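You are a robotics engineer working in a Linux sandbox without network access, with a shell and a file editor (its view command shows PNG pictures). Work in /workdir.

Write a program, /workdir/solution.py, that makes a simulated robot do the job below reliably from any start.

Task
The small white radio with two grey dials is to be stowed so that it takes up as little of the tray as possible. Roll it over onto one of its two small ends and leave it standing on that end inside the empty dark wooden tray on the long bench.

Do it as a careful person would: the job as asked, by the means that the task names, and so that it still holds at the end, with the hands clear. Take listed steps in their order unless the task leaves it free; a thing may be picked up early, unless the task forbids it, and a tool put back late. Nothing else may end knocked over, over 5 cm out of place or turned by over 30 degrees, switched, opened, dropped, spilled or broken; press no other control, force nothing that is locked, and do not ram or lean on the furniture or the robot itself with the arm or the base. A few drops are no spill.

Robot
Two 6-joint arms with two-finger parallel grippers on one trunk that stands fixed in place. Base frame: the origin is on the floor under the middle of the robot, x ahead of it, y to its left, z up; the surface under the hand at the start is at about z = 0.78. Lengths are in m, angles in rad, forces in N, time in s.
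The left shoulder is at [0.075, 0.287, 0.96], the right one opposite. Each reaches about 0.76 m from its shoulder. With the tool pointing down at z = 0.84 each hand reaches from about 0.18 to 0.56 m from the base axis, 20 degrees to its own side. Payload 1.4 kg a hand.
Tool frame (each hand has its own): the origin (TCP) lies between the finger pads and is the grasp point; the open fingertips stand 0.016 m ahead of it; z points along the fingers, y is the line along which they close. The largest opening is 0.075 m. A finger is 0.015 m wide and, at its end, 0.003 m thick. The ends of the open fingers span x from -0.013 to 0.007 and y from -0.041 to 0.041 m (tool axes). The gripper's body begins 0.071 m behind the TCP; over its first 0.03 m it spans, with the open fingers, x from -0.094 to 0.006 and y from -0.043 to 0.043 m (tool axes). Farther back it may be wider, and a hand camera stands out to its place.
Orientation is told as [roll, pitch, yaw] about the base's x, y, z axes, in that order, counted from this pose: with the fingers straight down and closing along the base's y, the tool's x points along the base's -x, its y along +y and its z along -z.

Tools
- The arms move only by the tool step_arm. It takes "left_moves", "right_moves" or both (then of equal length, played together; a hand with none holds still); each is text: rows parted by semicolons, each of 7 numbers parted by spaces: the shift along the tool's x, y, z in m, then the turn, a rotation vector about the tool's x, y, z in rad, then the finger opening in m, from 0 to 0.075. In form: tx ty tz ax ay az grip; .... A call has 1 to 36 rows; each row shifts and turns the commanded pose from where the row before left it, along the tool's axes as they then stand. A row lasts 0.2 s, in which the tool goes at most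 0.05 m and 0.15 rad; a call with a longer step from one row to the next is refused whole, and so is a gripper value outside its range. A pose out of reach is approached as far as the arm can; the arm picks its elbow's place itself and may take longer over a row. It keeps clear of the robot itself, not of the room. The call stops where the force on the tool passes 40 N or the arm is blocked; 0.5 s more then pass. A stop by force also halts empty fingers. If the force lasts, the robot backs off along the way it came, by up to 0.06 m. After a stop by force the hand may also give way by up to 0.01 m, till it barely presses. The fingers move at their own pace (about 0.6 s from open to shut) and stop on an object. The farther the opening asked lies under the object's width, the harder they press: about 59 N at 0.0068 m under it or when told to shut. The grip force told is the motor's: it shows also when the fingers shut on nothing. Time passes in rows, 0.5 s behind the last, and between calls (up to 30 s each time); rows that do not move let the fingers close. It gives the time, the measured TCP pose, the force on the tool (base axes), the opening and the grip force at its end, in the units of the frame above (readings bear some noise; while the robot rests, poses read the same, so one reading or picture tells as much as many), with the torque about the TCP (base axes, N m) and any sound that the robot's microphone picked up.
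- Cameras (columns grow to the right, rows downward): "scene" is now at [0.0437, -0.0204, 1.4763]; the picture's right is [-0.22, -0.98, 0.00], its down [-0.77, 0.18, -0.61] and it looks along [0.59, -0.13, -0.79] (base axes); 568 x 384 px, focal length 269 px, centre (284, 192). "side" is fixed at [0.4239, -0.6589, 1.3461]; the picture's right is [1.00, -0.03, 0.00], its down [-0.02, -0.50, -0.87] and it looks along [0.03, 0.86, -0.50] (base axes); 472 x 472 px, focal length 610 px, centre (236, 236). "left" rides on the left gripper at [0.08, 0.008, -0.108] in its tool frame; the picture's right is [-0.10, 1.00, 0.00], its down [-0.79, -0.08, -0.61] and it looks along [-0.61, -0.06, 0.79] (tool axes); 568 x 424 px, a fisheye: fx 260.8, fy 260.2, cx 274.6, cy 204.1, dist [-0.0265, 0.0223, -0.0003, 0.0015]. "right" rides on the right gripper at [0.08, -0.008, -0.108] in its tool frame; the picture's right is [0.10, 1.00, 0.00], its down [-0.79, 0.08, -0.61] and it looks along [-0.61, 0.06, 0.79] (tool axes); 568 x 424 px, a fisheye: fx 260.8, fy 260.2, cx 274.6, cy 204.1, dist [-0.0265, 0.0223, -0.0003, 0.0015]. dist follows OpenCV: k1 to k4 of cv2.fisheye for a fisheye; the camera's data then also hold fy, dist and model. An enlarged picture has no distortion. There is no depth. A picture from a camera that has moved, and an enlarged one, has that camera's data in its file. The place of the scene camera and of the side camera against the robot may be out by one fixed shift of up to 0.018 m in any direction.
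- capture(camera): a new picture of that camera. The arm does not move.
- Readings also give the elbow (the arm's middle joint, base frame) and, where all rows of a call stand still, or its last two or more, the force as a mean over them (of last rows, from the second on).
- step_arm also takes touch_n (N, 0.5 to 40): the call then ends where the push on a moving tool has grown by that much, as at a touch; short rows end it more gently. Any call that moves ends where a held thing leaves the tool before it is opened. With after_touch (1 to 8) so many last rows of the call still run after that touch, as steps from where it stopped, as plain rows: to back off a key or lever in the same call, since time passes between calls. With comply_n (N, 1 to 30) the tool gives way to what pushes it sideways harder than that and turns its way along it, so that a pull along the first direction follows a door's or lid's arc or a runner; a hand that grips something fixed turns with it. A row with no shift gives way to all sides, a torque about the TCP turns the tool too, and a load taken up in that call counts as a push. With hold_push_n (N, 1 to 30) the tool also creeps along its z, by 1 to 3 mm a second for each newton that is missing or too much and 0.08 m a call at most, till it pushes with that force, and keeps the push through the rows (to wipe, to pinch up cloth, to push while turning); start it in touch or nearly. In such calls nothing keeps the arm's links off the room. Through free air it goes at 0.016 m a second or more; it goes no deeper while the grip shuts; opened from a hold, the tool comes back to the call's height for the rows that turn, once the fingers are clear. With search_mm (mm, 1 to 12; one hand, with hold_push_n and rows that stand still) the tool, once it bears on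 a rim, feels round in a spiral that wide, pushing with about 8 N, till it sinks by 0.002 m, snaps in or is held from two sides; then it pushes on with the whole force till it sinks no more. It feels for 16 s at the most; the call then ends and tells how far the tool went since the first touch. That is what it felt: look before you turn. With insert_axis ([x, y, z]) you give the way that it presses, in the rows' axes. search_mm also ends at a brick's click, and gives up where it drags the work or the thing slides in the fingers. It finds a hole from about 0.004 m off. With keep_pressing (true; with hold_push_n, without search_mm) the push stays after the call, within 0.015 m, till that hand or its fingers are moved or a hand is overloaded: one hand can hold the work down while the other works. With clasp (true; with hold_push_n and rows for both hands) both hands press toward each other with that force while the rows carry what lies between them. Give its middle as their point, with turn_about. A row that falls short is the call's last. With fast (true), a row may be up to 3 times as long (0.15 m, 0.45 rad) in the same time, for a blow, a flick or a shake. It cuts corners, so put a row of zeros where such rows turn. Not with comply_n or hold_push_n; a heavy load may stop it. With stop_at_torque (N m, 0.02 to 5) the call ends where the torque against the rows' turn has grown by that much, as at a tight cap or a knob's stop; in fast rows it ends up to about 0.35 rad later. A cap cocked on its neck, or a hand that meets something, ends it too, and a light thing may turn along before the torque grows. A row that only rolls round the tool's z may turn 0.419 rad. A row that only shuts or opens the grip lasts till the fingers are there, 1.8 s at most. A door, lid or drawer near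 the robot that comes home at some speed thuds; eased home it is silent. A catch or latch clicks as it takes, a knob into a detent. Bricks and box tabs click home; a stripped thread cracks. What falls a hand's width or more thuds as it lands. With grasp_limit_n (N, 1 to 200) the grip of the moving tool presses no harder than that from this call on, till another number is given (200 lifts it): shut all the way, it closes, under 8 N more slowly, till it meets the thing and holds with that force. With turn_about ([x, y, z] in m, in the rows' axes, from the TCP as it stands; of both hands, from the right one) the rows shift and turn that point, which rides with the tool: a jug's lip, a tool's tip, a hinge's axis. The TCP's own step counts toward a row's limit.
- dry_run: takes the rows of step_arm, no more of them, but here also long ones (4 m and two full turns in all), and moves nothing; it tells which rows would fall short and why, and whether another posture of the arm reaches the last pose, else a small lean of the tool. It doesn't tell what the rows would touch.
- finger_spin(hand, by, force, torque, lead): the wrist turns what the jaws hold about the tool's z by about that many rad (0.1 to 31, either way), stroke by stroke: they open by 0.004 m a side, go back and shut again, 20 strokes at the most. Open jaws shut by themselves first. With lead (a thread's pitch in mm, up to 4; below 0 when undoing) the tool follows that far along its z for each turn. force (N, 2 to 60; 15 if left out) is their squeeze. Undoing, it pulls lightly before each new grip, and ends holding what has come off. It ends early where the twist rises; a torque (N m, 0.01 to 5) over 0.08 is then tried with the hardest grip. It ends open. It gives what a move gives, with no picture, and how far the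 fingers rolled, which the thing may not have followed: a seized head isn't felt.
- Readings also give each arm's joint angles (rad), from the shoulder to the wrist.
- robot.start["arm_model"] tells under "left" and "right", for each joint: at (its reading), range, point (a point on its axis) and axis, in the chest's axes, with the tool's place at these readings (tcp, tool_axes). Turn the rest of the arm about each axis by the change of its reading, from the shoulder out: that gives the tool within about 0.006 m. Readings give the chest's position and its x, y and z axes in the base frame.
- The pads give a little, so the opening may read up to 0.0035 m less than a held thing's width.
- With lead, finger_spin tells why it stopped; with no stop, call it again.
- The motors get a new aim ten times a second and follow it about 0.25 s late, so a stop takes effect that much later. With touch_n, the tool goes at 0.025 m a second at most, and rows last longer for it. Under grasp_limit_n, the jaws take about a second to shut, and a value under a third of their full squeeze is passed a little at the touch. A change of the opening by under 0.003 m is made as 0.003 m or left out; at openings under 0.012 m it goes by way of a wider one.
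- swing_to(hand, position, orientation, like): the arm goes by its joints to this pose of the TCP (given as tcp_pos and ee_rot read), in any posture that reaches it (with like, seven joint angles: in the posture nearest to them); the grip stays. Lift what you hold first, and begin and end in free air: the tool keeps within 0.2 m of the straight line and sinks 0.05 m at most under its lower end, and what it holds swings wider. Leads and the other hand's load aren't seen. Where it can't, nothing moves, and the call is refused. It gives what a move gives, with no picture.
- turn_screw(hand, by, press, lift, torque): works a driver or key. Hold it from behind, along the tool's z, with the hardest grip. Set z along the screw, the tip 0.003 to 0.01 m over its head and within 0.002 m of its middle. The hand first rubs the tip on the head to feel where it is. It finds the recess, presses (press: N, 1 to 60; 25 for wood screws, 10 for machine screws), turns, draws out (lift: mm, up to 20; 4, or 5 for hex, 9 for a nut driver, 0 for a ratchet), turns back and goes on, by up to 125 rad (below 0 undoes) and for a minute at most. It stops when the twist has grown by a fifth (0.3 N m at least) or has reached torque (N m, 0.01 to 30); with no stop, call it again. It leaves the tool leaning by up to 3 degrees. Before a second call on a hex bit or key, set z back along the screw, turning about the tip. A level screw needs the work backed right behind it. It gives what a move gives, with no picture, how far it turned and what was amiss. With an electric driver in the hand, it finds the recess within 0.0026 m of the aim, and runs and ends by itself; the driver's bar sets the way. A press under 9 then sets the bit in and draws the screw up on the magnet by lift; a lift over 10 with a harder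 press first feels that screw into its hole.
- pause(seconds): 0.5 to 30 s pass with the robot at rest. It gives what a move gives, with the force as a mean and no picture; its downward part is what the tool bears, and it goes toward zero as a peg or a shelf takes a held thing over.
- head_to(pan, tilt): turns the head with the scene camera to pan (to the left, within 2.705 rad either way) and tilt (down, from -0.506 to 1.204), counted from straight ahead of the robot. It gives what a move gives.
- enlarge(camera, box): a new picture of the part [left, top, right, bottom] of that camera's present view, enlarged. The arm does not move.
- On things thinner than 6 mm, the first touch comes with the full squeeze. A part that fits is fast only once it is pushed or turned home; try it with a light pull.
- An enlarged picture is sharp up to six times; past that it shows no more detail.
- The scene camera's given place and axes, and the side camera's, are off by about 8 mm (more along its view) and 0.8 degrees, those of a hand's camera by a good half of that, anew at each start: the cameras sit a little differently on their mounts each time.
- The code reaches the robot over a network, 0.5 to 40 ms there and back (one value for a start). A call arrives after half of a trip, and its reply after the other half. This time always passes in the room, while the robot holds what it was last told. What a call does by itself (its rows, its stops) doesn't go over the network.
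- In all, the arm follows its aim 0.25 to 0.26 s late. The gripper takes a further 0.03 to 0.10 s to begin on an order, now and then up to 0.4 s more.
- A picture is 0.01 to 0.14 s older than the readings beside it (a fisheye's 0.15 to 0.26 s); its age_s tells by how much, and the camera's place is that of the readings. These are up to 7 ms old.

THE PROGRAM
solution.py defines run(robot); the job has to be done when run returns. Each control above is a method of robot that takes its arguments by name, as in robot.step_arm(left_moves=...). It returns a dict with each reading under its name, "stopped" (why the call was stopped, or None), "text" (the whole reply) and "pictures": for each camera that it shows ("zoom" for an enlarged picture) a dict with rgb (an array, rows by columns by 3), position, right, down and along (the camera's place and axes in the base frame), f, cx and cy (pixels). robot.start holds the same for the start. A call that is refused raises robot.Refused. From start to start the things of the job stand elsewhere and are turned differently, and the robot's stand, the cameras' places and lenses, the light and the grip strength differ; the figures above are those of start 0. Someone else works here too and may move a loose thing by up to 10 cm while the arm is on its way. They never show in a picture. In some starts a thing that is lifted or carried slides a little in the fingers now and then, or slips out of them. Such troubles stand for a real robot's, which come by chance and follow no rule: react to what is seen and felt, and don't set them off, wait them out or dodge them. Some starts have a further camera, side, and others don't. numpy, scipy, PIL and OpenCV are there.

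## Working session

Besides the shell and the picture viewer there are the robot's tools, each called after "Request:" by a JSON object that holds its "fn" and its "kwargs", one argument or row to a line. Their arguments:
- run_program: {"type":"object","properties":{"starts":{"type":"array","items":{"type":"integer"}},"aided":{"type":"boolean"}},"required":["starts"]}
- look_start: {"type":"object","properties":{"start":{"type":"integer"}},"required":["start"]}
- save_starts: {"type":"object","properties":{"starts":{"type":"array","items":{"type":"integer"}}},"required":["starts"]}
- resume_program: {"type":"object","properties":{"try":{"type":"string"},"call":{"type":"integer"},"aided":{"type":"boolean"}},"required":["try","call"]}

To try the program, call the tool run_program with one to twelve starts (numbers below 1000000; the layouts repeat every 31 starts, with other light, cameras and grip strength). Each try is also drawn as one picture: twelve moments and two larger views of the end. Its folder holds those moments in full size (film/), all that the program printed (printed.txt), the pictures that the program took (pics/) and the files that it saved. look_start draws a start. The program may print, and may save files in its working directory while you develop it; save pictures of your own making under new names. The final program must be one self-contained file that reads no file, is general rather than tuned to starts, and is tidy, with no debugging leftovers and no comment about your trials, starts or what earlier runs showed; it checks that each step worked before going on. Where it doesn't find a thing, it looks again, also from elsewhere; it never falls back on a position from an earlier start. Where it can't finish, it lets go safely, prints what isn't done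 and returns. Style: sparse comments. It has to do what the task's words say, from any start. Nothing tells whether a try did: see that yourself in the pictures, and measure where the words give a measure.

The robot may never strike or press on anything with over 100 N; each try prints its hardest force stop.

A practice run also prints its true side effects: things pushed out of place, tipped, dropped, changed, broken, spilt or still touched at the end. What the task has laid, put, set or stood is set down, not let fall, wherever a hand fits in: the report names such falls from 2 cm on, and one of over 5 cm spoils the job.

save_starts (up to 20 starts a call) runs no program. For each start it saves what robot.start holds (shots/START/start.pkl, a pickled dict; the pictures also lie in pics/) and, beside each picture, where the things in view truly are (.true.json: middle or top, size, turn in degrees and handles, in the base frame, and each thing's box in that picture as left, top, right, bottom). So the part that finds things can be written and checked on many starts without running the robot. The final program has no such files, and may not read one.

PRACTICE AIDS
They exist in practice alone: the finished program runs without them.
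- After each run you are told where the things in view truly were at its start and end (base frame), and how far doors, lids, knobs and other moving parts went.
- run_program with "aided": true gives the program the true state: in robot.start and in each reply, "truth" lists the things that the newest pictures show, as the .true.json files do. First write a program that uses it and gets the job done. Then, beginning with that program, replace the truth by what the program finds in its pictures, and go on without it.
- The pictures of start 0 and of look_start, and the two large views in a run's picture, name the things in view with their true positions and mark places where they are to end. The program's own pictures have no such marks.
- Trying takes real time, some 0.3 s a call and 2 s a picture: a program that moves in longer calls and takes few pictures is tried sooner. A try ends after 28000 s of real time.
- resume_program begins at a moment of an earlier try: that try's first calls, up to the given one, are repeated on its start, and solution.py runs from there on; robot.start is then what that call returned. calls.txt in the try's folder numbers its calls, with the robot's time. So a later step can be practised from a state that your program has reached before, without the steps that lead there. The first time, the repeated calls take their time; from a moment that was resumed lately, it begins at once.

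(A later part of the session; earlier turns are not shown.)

Request:
{"fn": "run_program", "kwargs": {
  "starts": [67,68,69,70,71,72,73,74,75,76,77,78]
}}

```text
start 67: the program ran to its end; ended at 73 s after 40 calls; force stops 0; side effects: none; picture: runs/037_start67/film.png
truly, at the start (base frame, m): battery radio middle [0.496, -0.02, 0.815], turned -40.0 degrees; wooden desk tray middle [0.45, 0.2, 0.807], turned 90.0 degrees; battery radio volume dial middle [0.469, -0.001, 0.858], turned to -0.0 degrees (shut 0.0, open 240.0); postal scale tare key middle [0.502, -0.445, 0.81], slid to -0.0 (shut 0.0, open 0.002); battery radio tuning dial middle [0.519, -0.044, 0.858], turned to -0.0 degrees (shut 0.0, open 270.0); postal scale middle [0.58, -0.39, 0.799], turned -90.0 degrees; visitor badge middle [0.51, -0.23, 0.78], turned -87.0 degrees
truly, at the end (base frame, m): battery radio middle [0.448, 0.156, 0.859], turned -68.0 degrees; wooden desk tray middle [0.45, 0.2, 0.807], turned 90.0 degrees; postal scale tare key middle [0.502, -0.445, 0.81], slid to -0.0 (shut 0.0, open 0.002); battery radio volume dial middle [0.442, 0.199, 0.892], turned to 0.0 degrees (shut 0.0, open 240.0); taxi receipt middle [0.52, 0.43, 0.781], its own corners [[0.48, 0.462, 0.78], [0.475, 0.405, 0.78], [0.56, 0.398, 0.78], [0.565, 0.455, 0.78]], 100% lying open; battery radio tuning dial middle [0.442, 0.199, 0.826], turned to 0.0 degrees (shut 0.0, open 270.0); postal scale middle [0.58, -0.39, 0.799], turned -90.0 degrees; visitor badge middle [0.51, -0.23, 0.78], turned -87.0 degrees; top bench drawer near the plant middle [0.438, 0.38, 0.64], slid to 0.0 (shut 0.0, open 0.39)
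truly, parts that move: battery radio volume dial turns from 0 (shut) to 240 (open) degrees: -0 at the start, -0 to -0 on the way, 0 at the end; postal scale tare key slides from 0 (shut) to 2 (open) mm: -0 at the start, -0 to -0 on the way, -0 at the end; battery radio tuning dial turns from 0 (shut) to 270 (open) degrees: -0 at the start, -0 to -0 on the way, 0 at the end; top bench drawer near the plant slides from 0 (shut) to 390 (open) mm: 0 at the start, 0 to 0 on the way, 0 at the end; heavy stapler lever turns from 0 (shut) to 50 (open) degrees: -0 at the start, -0 to -0 on the way, -0 at the end
Done: the radio stands on its end inside the tray.

start 68: the program ran to its end; ended at 177 s after 95 calls; force stops 0; side effects: none; picture: runs/037_start68/film.png
truly, at the start (base frame, m): battery radio middle [0.523, -0.153, 0.815], turned 153.0 degrees; wooden desk tray middle [0.446, 0.078, 0.807], turned 96.0 degrees; battery radio tuning dial middle [0.495, -0.135, 0.858], turned to 0.0 degrees (shut 0.0, open 270.0); battery radio volume dial middle [0.554, -0.165, 0.858], turned to 0.0 degrees (shut 0.0, open 240.0); taxi receipt middle [0.57, 0.38, 0.781], its own corners [[0.53, 0.412, 0.78], [0.525, 0.356, 0.78], [0.61, 0.348, 0.78], [0.615, 0.405, 0.78]], 100% lying open; visitor badge middle [0.56, -0.28, 0.78], turned -87.0 degrees; top bench drawer near the plant middle [0.488, 0.33, 0.64], slid to 0.0 (shut 0.0, open 0.39)
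truly, at the end (base frame, m): battery radio middle [0.447, 0.078, 0.859], turned 100.0 degrees; wooden desk tray middle [0.446, 0.078, 0.807], turned 96.0 degrees; postal scale tare key middle [0.552, -0.495, 0.81], slid to -0.0 (shut 0.0, open 0.002); battery radio tuning dial middle [0.44, 0.121, 0.892], turned to 0.0 degrees (shut 0.0, open 270.0); taxi receipt middle [0.57, 0.38, 0.781], its own corners [[0.53, 0.412, 0.78], [0.525, 0.356, 0.78], [0.61, 0.348, 0.78], [0.615, 0.405, 0.78]], 100% lying open; battery radio volume dial middle [0.44, 0.121, 0.826], turned to 0.0 degrees (shut 0.0, open 240.0); visitor badge middle [0.56, -0.28, 0.78], turned -87.0 degrees; postal scale middle [0.63, -0.44, 0.799], turned -90.0 degrees; top bench drawer near the plant middle [0.488, 0.33, 0.64], slid to 0.0 (shut 0.0, open 0.39)
truly, parts that move: battery radio tuning dial turns from 0 (shut) to 270 (open) degrees: 0 at the start, 0 to 0 on the way, 0 at the end; battery radio volume dial turns from 0 (shut) to 240 (open) degrees: 0 at the start, 0 to 0 on the way, 0 at the end; top bench drawer near the plant slides from 0 (shut) to 390 (open) mm: 0 at the start, 0 to 0 on the way, 0 at the end; postal scale tare key slides from 0 (shut) to 2 (open) mm: -0 at the start, -0 to -0 on the way, -0 at the end
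Setback: the radio is no longer where it was.
Setback: the left arm stopped: stopped in row 8 (left hand): the held thing left the tool; the commanded pose is now the measured one.
Setback: the left arm stopped: stopped in row 9 (left hand): the held thing left the tool; the commanded pose is now the measured one.
Done: the radio stands on its end inside the tray.

start 69: the program ran to its end; ended at 110 s after 55 calls; force stops 0; side effects: none; picture: runs/037_start69/film.png
truly, at the start (base frame, m): battery radio middle [0.548, -0.125, 0.815], turned -46.0 degrees; wooden desk tray middle [0.4, 0.1, 0.807], turned 90.0 degrees; battery radio volume dial middle [0.523, -0.103, 0.858], turned to -0.0 degrees (shut 0.0, open 240.0); battery radio tuning dial middle [0.569, -0.15, 0.858], turned to -0.0 degrees (shut 0.0, open 270.0); visitor badge middle [0.46, -0.33, 0.78], turned -87.0 degrees; taxi receipt middle [0.47, 0.33, 0.781], its own corners [[0.43, 0.362, 0.78], [0.425, 0.306, 0.78], [0.51, 0.298, 0.78], [0.515, 0.355, 0.78]], 100% lying open
truly, at the end (base frame, m): battery radio middle [0.447, 0.077, 0.859], turned -12.0 degrees; wooden desk tray middle [0.4, 0.1, 0.807], turned 90.0 degrees; postal scale tare key middle [0.452, -0.545, 0.81], slid to -0.0 (shut 0.0, open 0.002); visitor badge middle [0.46, -0.33, 0.78], turned -87.0 degrees; taxi receipt middle [0.47, 0.33, 0.781], its own corners [[0.43, 0.362, 0.78], [0.425, 0.306, 0.78], [0.51, 0.298, 0.78], [0.515, 0.355, 0.78]], 100% lying open; postal scale middle [0.53, -0.49, 0.799], turned -90.0 degrees; battery radio volume dial middle [0.407, 0.094, 0.892], turned to 0.0 degrees (shut 0.0, open 240.0); battery radio tuning dial middle [0.407, 0.094,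 0.826], turned to 0.0 degrees (shut 0.0, open 270.0)
truly, parts that move: battery radio volume dial turns from 0 (shut) to 240 (open) degrees: -0 at the start, -0 to -0 on the way, 0 at the end; battery radio tuning dial turns from 0 (shut) to 270 (open) degrees: -0 at the start, -0 to -0 on the way, 0 at the end; plant leaf turns from -40 (shut) to 40 (open) degrees: -0.1 at the start, -0.1 to -0.1 on the way, -0.1 at the end; postal scale tare key slides from 0 (shut) to 2 (open) mm: -0 at the start, -0 to -0 on the way, -0 at the end; two-hole punch lever turns from 0 (shut) to 50 (open) degrees: -0 at the start, -0 to -0 on the way, -0 at the end; label printer print key slides from 0 (shut) to 2 (open) mm: -0 at the start, -0 to -0 on the way, -0 at the end; label printer lid turns from 0 (shut) to 95 (open) degrees: -0 at the start, -0 to -0 on the way, -0 at the end; heavy stapler lever turns from 0 (shut) to 50 (open) degrees: -0 at the start, -0 to -0 on the way, -0 at the end
Setback: the radio is no longer where it was.
Done: the radio stands on its end inside the tray.

start 70: the program ran to its end; ended at 134 s after 64 calls; force stops 0; side effects: none; picture: runs/037_start70/film.png
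truly, at the start (base frame, m): battery radio middle [0.518, -0.075, 0.815], turned 109.0 degrees; wooden desk tray middle [0.36, 0.172, 0.807], turned 172.0 degrees; battery radio tuning dial middle [0.51, -0.043, 0.858], turned to 0.0 degrees (shut 0.0, open 270.0); battery radio volume dial middle [0.532, -0.105, 0.858], turned to 0.0 degrees (shut 0.0, open 240.0); visitor badge middle [0.51, -0.28, 0.78], turned -87.0 degrees
truly, at the end (base frame, m): battery radio middle [0.356, 0.168, 0.859], turned -145.0 degrees; wooden desk tray middle [0.36, 0.172, 0.807], turned 172.0 degrees; battery radio tuning dial middle [0.32, 0.144, 0.892], turned to 0.0 degrees (shut 0.0, open 270.0); postal scale tare key middle [0.502, -0.495, 0.81], slid to -0.0 (shut 0.0, open 0.002); battery radio volume dial middle [0.32, 0.144, 0.826], turned to 0.0 degrees (shut 0.0, open 240.0); taxi receipt middle [0.52, 0.38, 0.781], its own corners [[0.48, 0.412, 0.78], [0.475, 0.355, 0.78], [0.56, 0.348, 0.78], [0.565, 0.405, 0.78]], 100% lying open; visitor badge middle [0.51, -0.28, 0.78], turned -87.0 degrees; postal scale middle [0.58, -0.44, 0.799], turned -90.0 degrees; top bench drawer near the plant middle [0.438, 0.33, 0.64], slid to 0.0 (shut 0.0, open 0.39)
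truly, parts that move: battery radio tuning dial turns from 0 (shut) to 270 (open) degrees: 0 at the start, 0 to 0 on the way, 0 at the end; battery radio volume dial turns from 0 (shut) to 240 (open) degrees: 0 at the start, 0 to 0 on the way, 0 at the end; top bench drawer near the plant slides from 0 (shut) to 390 (open) mm: 0 at the start, 0 to 0 on the way, 0 at the end; postal scale tare key slides from 0 (shut) to 2 (open) mm: -0 at the start, -0 to -0 on the way, -0 at the end; two-hole punch lever turns from 0 (shut) to 50 (open) degrees: -0 at the start, -0 to -0 on the way, -0 at the end; label printer print key slides from 0 (shut) to 2 (open) mm: -0 at the start, -0 to -0 on the way, -0 at the end; label printer lid turns from 0 (shut) to 95 (open) degrees: -0 at the start, -0 to -0 on the way, -0 at the end; middle bench drawer near the plant slides from 0 (shut) to 390 (open) mm: 0 at the start, 0 to 0 on the way, 0 at the end
Setback: the radio is no longer where it was.
Done: the radio stands on its end inside the tray.

start 71: the program ran to its end; ended at 81 s after 41 calls; force stops 0; side effects: none; picture: runs/037_start71/film.png
truly, at the start (base frame, m): battery radio middle [0.575, -0.159, 0.815], turned -38.0 degrees; wooden desk tray middle [0.356, 0.184, 0.807], turned 72.0 degrees; battery radio volume dial middle [0.547, -0.141, 0.858], turned to -0.0 degrees (shut 0.0, open 240.0); visitor badge middle [0.51, -0.28, 0.78], turned -87.0 degrees; battery radio tuning dial middle [0.599, -0.181, 0.858], turned to -0.0 degrees (shut 0.0, open 270.0); postal scale tare key middle [0.502, -0.495, 0.81], slid to -0.0 (shut 0.0, open 0.002)
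truly, at the end (base frame, m): battery radio middle [0.356, 0.186, 0.859], turned -78.0 degrees; wooden desk tray middle [0.356, 0.184, 0.807], turned 72.0 degrees; battery radio volume dial middle [0.351, 0.229, 0.892], turned to 0.0 degrees (shut 0.0, open 240.0); battery radio tuning dial middle [0.351, 0.229, 0.826], turned to 0.0 degrees (shut 0.0, open 270.0); postal scale tare key middle [0.502, -0.495, 0.81], slid to -0.0 (shut 0.0, open 0.002); taxi receipt middle [0.52, 0.38, 0.781], its own corners [[0.48, 0.412, 0.78], [0.475, 0.356, 0.78], [0.56, 0.348, 0.78], [0.565, 0.405, 0.78]], 100% lying open; visitor badge middle [0.51, -0.28, 0.78], turned -87.0 degrees; postal scale middle [0.58, -0.44, 0.799], turned -90.0 degrees; top bench drawer near the plant middle [0.438, 0.33, 0.64], slid to 0.0 (shut 0.0, open 0.39)
truly, parts that move: battery radio volume dial turns from 0 (shut) to 240 (open) degrees: -0 at the start, -0 to -0 on the way, 0 at the end; battery radio tuning dial turns from 0 (shut) to 270 (open) degrees: -0 at the start, -0 to -0 on the way, 0 at the end; postal scale tare key slides from 0 (shut) to 2 (open) mm: -0 at the start, -0 to -0 on the way, -0 at the end; top bench drawer near the plant slides from 0 (shut) to 390 (open) mm: 0 at the start, 0 to 0 on the way, 0 at the end; label printer print key slides from 0 (shut) to 2 (open) mm: -0 at the start, -0 to -0 on the way, -0 at the end; label printer lid turns from 0 (shut) to 95 (open) degrees: -0 at the start, -0 to -0 on the way, -0 at the end
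Done: the radio stands on its end inside the tray.

start 72: the program ran to its end; ended at 74 s after 42 calls; force stops 0; side effects: none; picture: runs/037_start72/film.png
truly, at the start (base frame, m): battery radio middle [0.547, -0.055, 0.815], turned 161.0 degrees; wooden desk tray middle [0.428, 0.194, 0.807], turned 91.0 degrees; postal scale tare key middle [0.502, -0.495, 0.81], slid to -0.0 (shut 0.0, open 0.002); battery radio tuning dial middle [0.517, -0.041, 0.858], turned to -0.0 degrees (shut 0.0, open 270.0); visitor badge middle [0.51, -0.28, 0.78], turned -87.0 degrees; postal scale middle [0.58, -0.44, 0.799], turned -90.0 degrees; battery radio volume dial middle [0.579, -0.063, 0.858], turned to -0.0 degrees (shut 0.0, open 240.0); taxi receipt middle [0.52, 0.38, 0.781], its own corners [[0.48, 0.412, 0.78], [0.475, 0.355, 0.78], [0.56, 0.348, 0.78], [0.565, 0.405, 0.78]], 100% lying open; top bench drawer near the plant middle [0.438, 0.33, 0.64], slid to 0.0 (shut 0.0, open 0.39)
truly, at the end (base frame, m): battery radio middle [0.425, 0.173, 0.859], turned 117.0 degrees; wooden desk tray middle [0.428, 0.194, 0.807], turned 91.0 degrees; battery radio tuning dial middle [0.413, 0.215, 0.892], turned to 0.0 degrees (shut 0.0, open 270.0); battery radio volume dial middle [0.413, 0.215, 0.826], turned to 0.0 degrees (shut 0.0, open 240.0); postal scale tare key middle [0.502, -0.495, 0.81], slid to -0.0 (shut 0.0, open 0.002); taxi receipt middle [0.52, 0.38, 0.781], its own corners [[0.48, 0.412, 0.78], [0.475, 0.355, 0.78], [0.56, 0.348, 0.78], [0.565, 0.405, 0.78]], 100% lying open; visitor badge middle [0.51, -0.28, 0.78], turned -87.0 degrees; postal scale middle [0.58, -0.44, 0.799], turned -90.0 degrees; top bench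 drawer near the plant middle [0.438, 0.33, 0.64], slid to 0.0 (shut 0.0, open 0.39)
truly, parts that move: postal scale tare key slides from 0 (shut) to 2 (open) mm: -0 at the start, -0 to -0 on the way, -0 at the end; battery radio tuning dial turns from 0 (shut) to 270 (open) degrees: -0 at the start, -0 to -0 on the way, 0 at the end; battery radio volume dial turns from 0 (shut) to 240 (open) degrees: -0 at the start, -0 to -0 on the way, 0 at the end; top bench drawer near the plant slides from 0 (shut) to 390 (open) mm: 0 at the start, 0 to 0 on the way, 0 at the end; two-hole punch lever turns from 0 (shut) to 50 (open) degrees: -0 at the start, -0 to -0 on the way, -0 at the end; heavy stapler lever turns from 0 (shut) to 50 (open) degrees: -0 at the start, -0 to -0 on the way, -0 at the end; middle bench drawer near the plant slides from 0 (shut) to 390 (open) mm: 0 at the start, 0 to 0 on the way, 0 at the end
Done: the radio stands on its end inside the tray.

start 73: the program ran to its end; ended at 142 s after 75 calls; force stops 0; side effects: none; picture: runs/037_start73/film.png
truly, at the start (base frame, m): battery radio middle [0.499, -0.034, 0.815], turned 172.0 degrees; wooden desk tray middle [0.401, 0.169, 0.807], turned 8.0 degrees; battery radio tuning dial middle [0.467, -0.026, 0.858], turned to 0.0 degrees (shut 0.0, open 270.0); battery radio volume dial middle [0.532, -0.035, 0.858], turned to 0.0 degrees (shut 0.0, open 240.0); visitor badge middle [0.51, -0.28, 0.78], turned -87.0 degrees; taxi receipt middle [0.52, 0.38, 0.781], its own corners [[0.48, 0.412, 0.78], [0.475, 0.356, 0.78], [0.56, 0.348, 0.78], [0.565, 0.405, 0.78]], 100% lying open; top bench drawer near the plant middle [0.438, 0.33, 0.64], slid to 0.0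 (shut 0.0, open 0.39)
truly, at the end (base frame, m): battery radio middle [0.401, 0.149, 0.859], turned 111.0 degrees; wooden desk tray middle [0.401, 0.169, 0.807], turned 8.0 degrees; battery radio tuning dial middle [0.39, 0.192, 0.892], turned to 0.0 degrees (shut 0.0, open 270.0); postal scale tare key middle [0.502, -0.495, 0.81], slid to -0.0 (shut 0.0, open 0.002); battery radio volume dial middle [0.39, 0.192, 0.826], turned to 0.0 degrees (shut 0.0, open 240.0); taxi receipt middle [0.52, 0.38, 0.781], its own corners [[0.48, 0.412, 0.78], [0.475, 0.356, 0.78], [0.56, 0.348, 0.78], [0.565, 0.405, 0.78]], 100% lying open; visitor badge middle [0.51, -0.28, 0.78], turned -87.0 degrees; postal scale middle [0.58, -0.44, 0.799], turned -90.0 degrees; top bench drawer near the plant middle [0.438, 0.33, 0.64], slid to 0.0 (shut 0.0, open 0.39)
truly, parts that move: battery radio tuning dial turns from 0 (shut) to 270 (open) degrees: 0 at the start, 0 to 0 on the way, 0 at the end; battery radio volume dial turns from 0 (shut) to 240 (open) degrees: 0 at the start, 0 to 0 on the way, 0 at the end; top bench drawer near the plant slides from 0 (shut) to 390 (open) mm: 0 at the start, 0 to 0 on the way, 0 at the end; postal scale tare key slides from 0 (shut) to 2 (open) mm: -0 at the start, -0 to -0 on the way, -0 at the end; middle bench drawer near the plant slides from 0 (shut) to 390 (open) mm: 0 at the start, 0 to 0 on the way, 0 at the end
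Setback: the left arm stopped: stopped in row 7 (left hand): the held thing left the tool; the commanded pose is now the measured one.
Setback: the radio is no longer where it was.
Done: the radio stands on its end inside the tray.

start 74: the program ran to its end; ended at 106 s after 53 calls; force stops 0; side effects: none; picture: runs/037_start74/film.png
truly, at the start (base frame, m): battery radio middle [0.466, -0.134, 0.815], turned 145.0 degrees; wooden desk tray middle [0.332, 0.143, 0.807], turned 81.0 degrees; battery radio tuning dial middle [0.441, -0.112, 0.858], turned to 0.0 degrees (shut 0.0, open 270.0); battery radio volume dial middle [0.495, -0.15, 0.858], turned to 0.0 degrees (shut 0.0, open 240.0); visitor badge middle [0.46, -0.33, 0.78], turned -87.0 degrees; taxi receipt middle [0.47, 0.33, 0.781], its own corners [[0.43, 0.362, 0.78], [0.425, 0.306, 0.78], [0.51, 0.298, 0.78], [0.515, 0.355, 0.78]], 100% lying open
truly, at the end (base frame, m): battery radio middle [0.29, 0.199, 0.859], turned 31.0 degrees; wooden desk tray middle [0.332, 0.143, 0.807], turned 81.0 degrees; battery radio tuning dial middle [0.32, 0.167, 0.892], turned to 0.0 degrees (shut 0.0, open 270.0); postal scale tare key middle [0.452, -0.545, 0.81], slid to -0.0 (shut 0.0, open 0.002); visitor badge middle [0.46, -0.33, 0.78], turned -87.0 degrees; taxi receipt middle [0.47, 0.33, 0.781], its own corners [[0.43, 0.362, 0.78], [0.425, 0.306, 0.78], [0.51, 0.298, 0.78], [0.515, 0.355, 0.78]], 100% lying open; battery radio volume dial middle [0.32, 0.167, 0.826], turned to 0.0 degrees (shut 0.0, open 240.0); postal scale middle [0.53, -0.49, 0.799], turned -90.0 degrees
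truly, parts that move: battery radio tuning dial turns from 0 (shut) to 270 (open) degrees: 0 at the start, 0 to 0 on the way, 0 at the end; battery radio volume dial turns from 0 (shut) to 240 (open) degrees: 0 at the start, 0 to 0 on the way, 0 at the end; plant leaf turns from -40 (shut) to 40 (open) degrees: -0.1 at the start, -0.1 to -0.1 on the way, -0.1 at the end; postal scale tare key slides from 0 (shut) to 2 (open) mm: -0 at the start, -0 to -0 on the way, -0 at the end; two-hole punch lever turns from 0 (shut) to 50 (open) degrees: -0 at the start, -0 to -0 on the way, -0 at the end
Setback: the radio is no longer where it was.
Done: the radio stands on its end inside the tray.

start 75: the program ran to its end; ended at 123 s after 64 calls; force stops 0; side effects: none; picture: runs/037_start75/film.png
truly, at the start (base frame, m): battery radio middle [0.478, -0.107, 0.815], turned 5.0 degrees; wooden desk tray middle [0.355, 0.194, 0.807], turned -153.0 degrees; battery radio volume dial middle [0.445, -0.113, 0.858], turned to 0.0 degrees (shut 0.0, open 240.0); battery radio tuning dial middle [0.511, -0.107, 0.858], turned to 0.0 degrees (shut 0.0, open 270.0); visitor badge middle [0.51, -0.23, 0.78], turned -87.0 degrees; postal scale tare key middle [0.502, -0.445, 0.81], slid to -0.0 (shut 0.0, open 0.002); postal scale middle [0.58, -0.39, 0.799], turned -90.0 degrees
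truly, at the end (base frame, m): battery radio middle [0.356, 0.202, 0.859], turned -62.0 degrees; wooden desk tray middle [0.355, 0.194, 0.807], turned -153.0 degrees; battery radio volume dial middle [0.343, 0.244, 0.892], turned to 0.0 degrees (shut 0.0, open 240.0); battery radio tuning dial middle [0.343, 0.244, 0.826], turned to 0.0 degrees (shut 0.0, open 270.0); postal scale tare key middle [0.502, -0.445, 0.81], slid to -0.0 (shut 0.0, open 0.002); taxi receipt middle [0.52, 0.43, 0.781], its own corners [[0.48, 0.462, 0.78], [0.475, 0.406, 0.78], [0.56, 0.398, 0.78], [0.565, 0.455, 0.78]], 100% lying open; postal scale middle [0.58, -0.39, 0.799], turned -90.0 degrees; visitor badge middle [0.51, -0.23, 0.78], turned -87.0 degrees; top bench drawer near the plant middle [0.438, 0.38, 0.64], slid to 0.0 (shut 0.0, open 0.39)
truly, parts that move: battery radio volume dial turns from 0 (shut) to 240 (open) degrees: 0 at the start, 0 to 0 on the way, 0 at the end; battery radio tuning dial turns from 0 (shut) to 270 (open) degrees: 0 at the start, 0 to 0 on the way, 0 at the end; postal scale tare key slides from 0 (shut) to 2 (open) mm: -0 at the start, -0 to -0 on the way, -0 at the end; top bench drawer near the plant slides from 0 (shut) to 390 (open) mm: 0 at the start, 0 to 0 on the way, 0 at the end; label printer print key slides from 0 (shut) to 2 (open) mm: -0 at the start, -0 to -0 on the way, -0 at the end; middle bench drawer near the plant slides from 0 (shut) to 390 (open) mm: 0 at the start, 0 to 0 on the way, 0 at the end
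Setback: the left arm stopped: stopped in row 8 (left hand): the held thing left the tool; the commanded pose is now the measured one.
Done: the radio stands on its end inside the tray.

start 76: the program ran to its end; ended at 73 s after 40 calls; force stops 0; side effects: none; picture: runs/037_start76/film.png
truly, at the start (base frame, m): battery radio middle [0.537, -0.196, 0.815], turned -149.0 degrees; wooden desk tray middle [0.379, 0.111, 0.807], turned 176.0 degrees; taxi receipt middle [0.52, 0.33, 0.781], its own corners [[0.48, 0.362, 0.78], [0.475, 0.306, 0.78], [0.56, 0.298, 0.78], [0.565, 0.355, 0.78]], 100% lying open; postal scale tare key middle [0.502, -0.545, 0.81], slid to -0.0 (shut 0.0, open 0.002); top bench drawer near the plant middle [0.438, 0.28, 0.64], slid to 0.0 (shut 0.0, open 0.39); visitor badge middle [0.51, -0.33, 0.78], turned -87.0 degrees; postal scale middle [0.58, -0.49, 0.799], turned -90.0 degrees; battery radio tuning dial middle [0.507, -0.21, 0.858], turned to -0.0 degrees (shut 0.0, open 270.0)
truly, at the end (base frame, m): battery radio middle [0.401, 0.109, 0.859], turned 175.0 degrees; wooden desk tray middle [0.379, 0.111, 0.807], turned 176.0 degrees; postal scale tare key middle [0.502, -0.545, 0.81], slid to -0.0 (shut 0.0, open 0.002); battery radio tuning dial middle [0.357, 0.114, 0.892], turned to 0.0 degrees (shut 0.0, open 270.0); visitor badge middle [0.51, -0.33, 0.78], turned -87.0 degrees; taxi receipt middle [0.52, 0.33, 0.781], its own corners [[0.48, 0.362, 0.78], [0.475, 0.306, 0.78], [0.56, 0.298, 0.78], [0.565, 0.355, 0.78]], 100% lying open; battery radio volume dial middle [0.357, 0.114, 0.826], turned to 0.0 degrees (shut 0.0, open 240.0); postal scale middle [0.58, -0.49, 0.799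], turned -90.0 degrees; top bench drawer near the plant middle [0.438, 0.28, 0.64], slid to 0.0 (shut 0.0, open 0.39)
truly, parts that move: postal scale tare key slides from 0 (shut) to 2 (open) mm: -0 at the start, -0 to -0 on the way, -0 at the end; top bench drawer near the plant slides from 0 (shut) to 390 (open) mm: 0 at the start, 0 to 0 on the way, 0 at the end; battery radio tuning dial turns from 0 (shut) to 270 (open) degrees: -0 at the start, -0 to -0 on the way, 0 at the end; battery radio volume dial turns from 0 (shut) to 240 (open) degrees: -0 at the start, -0 to -0 on the way, 0 at the end; label printer print key slides from 0 (shut) to 2 (open) mm: -0 at the start, -0 to -0 on the way, -0 at the end; plant leaf turns from -40 (shut) to 40 (open) degrees: -0.1 at the start, -0.1 to -0.1 on the way, -0.1 at the end; label printer lid turns from 0 (shut) to 95 (open) degrees: -0 at the start, -0 to -0 on the way, -0 at the end; middle bench drawer near the plant slides from 0 (shut) to 390 (open) mm: 0 at the start, 0 to 0 on the way, 0 at the end
Done: the radio stands on its end inside the tray.

start 77: the program ran to its end; ended at 119 s after 65 calls; force stops 0; side effects: none; picture: runs/037_start77/film.png
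truly, at the start (base frame, m): battery radio middle [0.552, -0.102, 0.815], turned -174.0 degrees; wooden desk tray middle [0.371, 0.176, 0.807], turned 167.0 degrees; postal scale tare key middle [0.502, -0.495, 0.81], slid to -0.0 (shut 0.0, open 0.002); battery radio tuning dial middle [0.519, -0.102, 0.858], turned to -0.0 degrees (shut 0.0, open 270.0); postal scale middle [0.58, -0.44, 0.799], turned -90.0 degrees; visitor badge middle [0.51, -0.28, 0.78], turned -87.0 degrees; battery radio volume dial middle [0.585, -0.095, 0.858], turned to -0.0 degrees (shut 0.0, open 240.0)
truly, at the end (base frame, m): battery radio middle [0.385, 0.123, 0.859], turned -141.0 degrees; wooden desk tray middle [0.371, 0.176, 0.807], turned 167.0 degrees; postal scale tare key middle [0.502, -0.495, 0.81], slid to -0.0 (shut 0.0, open 0.002); battery radio tuning dial middle [0.342, 0.127, 0.892], turned to 0.0 degrees (shut 0.0, open 270.0); taxi receipt middle [0.52, 0.38, 0.781], its own corners [[0.48, 0.412, 0.78], [0.475, 0.356, 0.78], [0.56, 0.348, 0.78], [0.565, 0.405, 0.78]], 100% lying open; battery radio volume dial middle [0.342, 0.127, 0.826], turned to 0.0 degrees (shut 0.0, open 240.0); visitor badge middle [0.51, -0.28, 0.78], turned -87.0 degrees; postal scale middle [0.58, -0.44, 0.799], turned -90.0 degrees; top bench drawer near the plant middle [0.438, 0.33, 0.64], slid to 0.0 (shut 0.0, open 0.39)
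truly, parts that move: postal scale tare key slides from 0 (shut) to 2 (open) mm: -0 at the start, -0 to -0 on the way, -0 at the end; battery radio tuning dial turns from 0 (shut) to 270 (open) degrees: -0 at the start, -0 to -0 on the way, 0 at the end; battery radio volume dial turns from 0 (shut) to 240 (open) degrees: -0 at the start, -0 to -0 on the way, 0 at the end; top bench drawer near the plant slides from 0 (shut) to 390 (open) mm: 0 at the start, 0 to 0 on the way, 0 at the end; label printer print key slides from 0 (shut) to 2 (open) mm: -0 at the start, -0 to -0 on the way, -0 at the end; two-hole punch lever turns from 0 (shut) to 50 (open) degrees: -0 at the start, -0 to -0 on the way, -0 at the end; label printer lid turns from 0 (shut) to 95 (open) degrees: -0 at the start, -0 to -0 on the way, -0 at the end
Setback: the left arm stopped: stopped in row 8 (left hand): the held thing left the tool; the commanded pose is now the measured one.
Done: the radio stands on its end inside the tray.

start 78: the program ran to its end; ended at 110 s after 57 calls; force stops 0; side effects: none; picture: runs/037_start78/film.png
truly, at the start (base frame, m): battery radio middle [0.511, -0.185, 0.815], turned 118.0 degrees; wooden desk tray middle [0.392, 0.102, 0.807], turned 157.0 degrees; battery radio tuning dial middle [0.498, -0.154, 0.858], turned to -0.0 degrees (shut 0.0, open 270.0); battery radio volume dial middle [0.529, -0.213, 0.858], turned to -0.0 degrees (shut 0.0, open 240.0); taxi receipt middle [0.52, 0.33, 0.781], its own corners [[0.48, 0.362, 0.78], [0.475, 0.305, 0.78], [0.56, 0.298, 0.78], [0.565, 0.355, 0.78]], 100% lying open; visitor badge middle [0.51, -0.33, 0.78], turned -87.0 degrees; top bench drawer near the plant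 middle [0.438, 0.28, 0.64], slid to 0.0 (shut 0.0, open 0.39); postal scale tare key middle [0.502, -0.545, 0.81], slid to -0.0 (shut 0.0, open 0.002); postal scale middle [0.58, -0.49, 0.799], turned -90.0 degrees
truly, at the end (base frame, m): battery radio middle [0.429, 0.056, 0.859], turned -136.0 degrees; wooden desk tray middle [0.392, 0.102, 0.807], turned 157.0 degrees; postal scale tare key middle [0.502, -0.545, 0.81], slid to -0.0 (shut 0.0, open 0.002); visitor badge middle [0.51, -0.33, 0.78], turned -87.0 degrees; taxi receipt middle [0.52, 0.33, 0.781], its own corners [[0.48, 0.362, 0.78], [0.475, 0.305, 0.78], [0.56, 0.298, 0.78], [0.565, 0.355, 0.78]], 100% lying open; postal scale middle [0.58, -0.49, 0.799], turned -90.0 degrees; battery radio tuning dial middle [0.387, 0.068, 0.892], turned to 0.0 degrees (shut 0.0, open 270.0); battery radio volume dial middle [0.387, 0.068, 0.826], turned to 0.0 degrees (shut 0.0, open 240.0); top bench drawer near the plant middle [0.438, 0.28, 0.64], slid to 0.0 (shut 0.0, open 0.39)
truly, parts that move: battery radio tuning dial turns from 0 (shut) to 270 (open) degrees: -0 at the start, -0 to -0 on the way, 0 at the end; battery radio volume dial turns from 0 (shut) to 240 (open) degrees: -0 at the start, -0 to -0 on the way, 0 at the end; top bench drawer near the plant slides from 0 (shut) to 390 (open) mm: 0 at the start, 0 to 0 on the way, 0 at the end; postal scale tare key slides from 0 (shut) to 2 (open) mm: -0 at the start, -0 to -0 on the way, -0 at the end; two-hole punch lever turns from 0 (shut) to 50 (open) degrees: -0 at the start, -0 to -0 on the way, -0 at the end; label printer print key slides from 0 (shut) to 2 (open) mm: -0 at the start, -0 to -0 on the way, -0 at the end; label printer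 lid turns from 0 (shut) to 95 (open) degrees: -0 at the start, -0 to -0 on the way, -0 at the end
Setback: the radio is no longer where it was.
Done: the radio stands on its end inside the tray.
```

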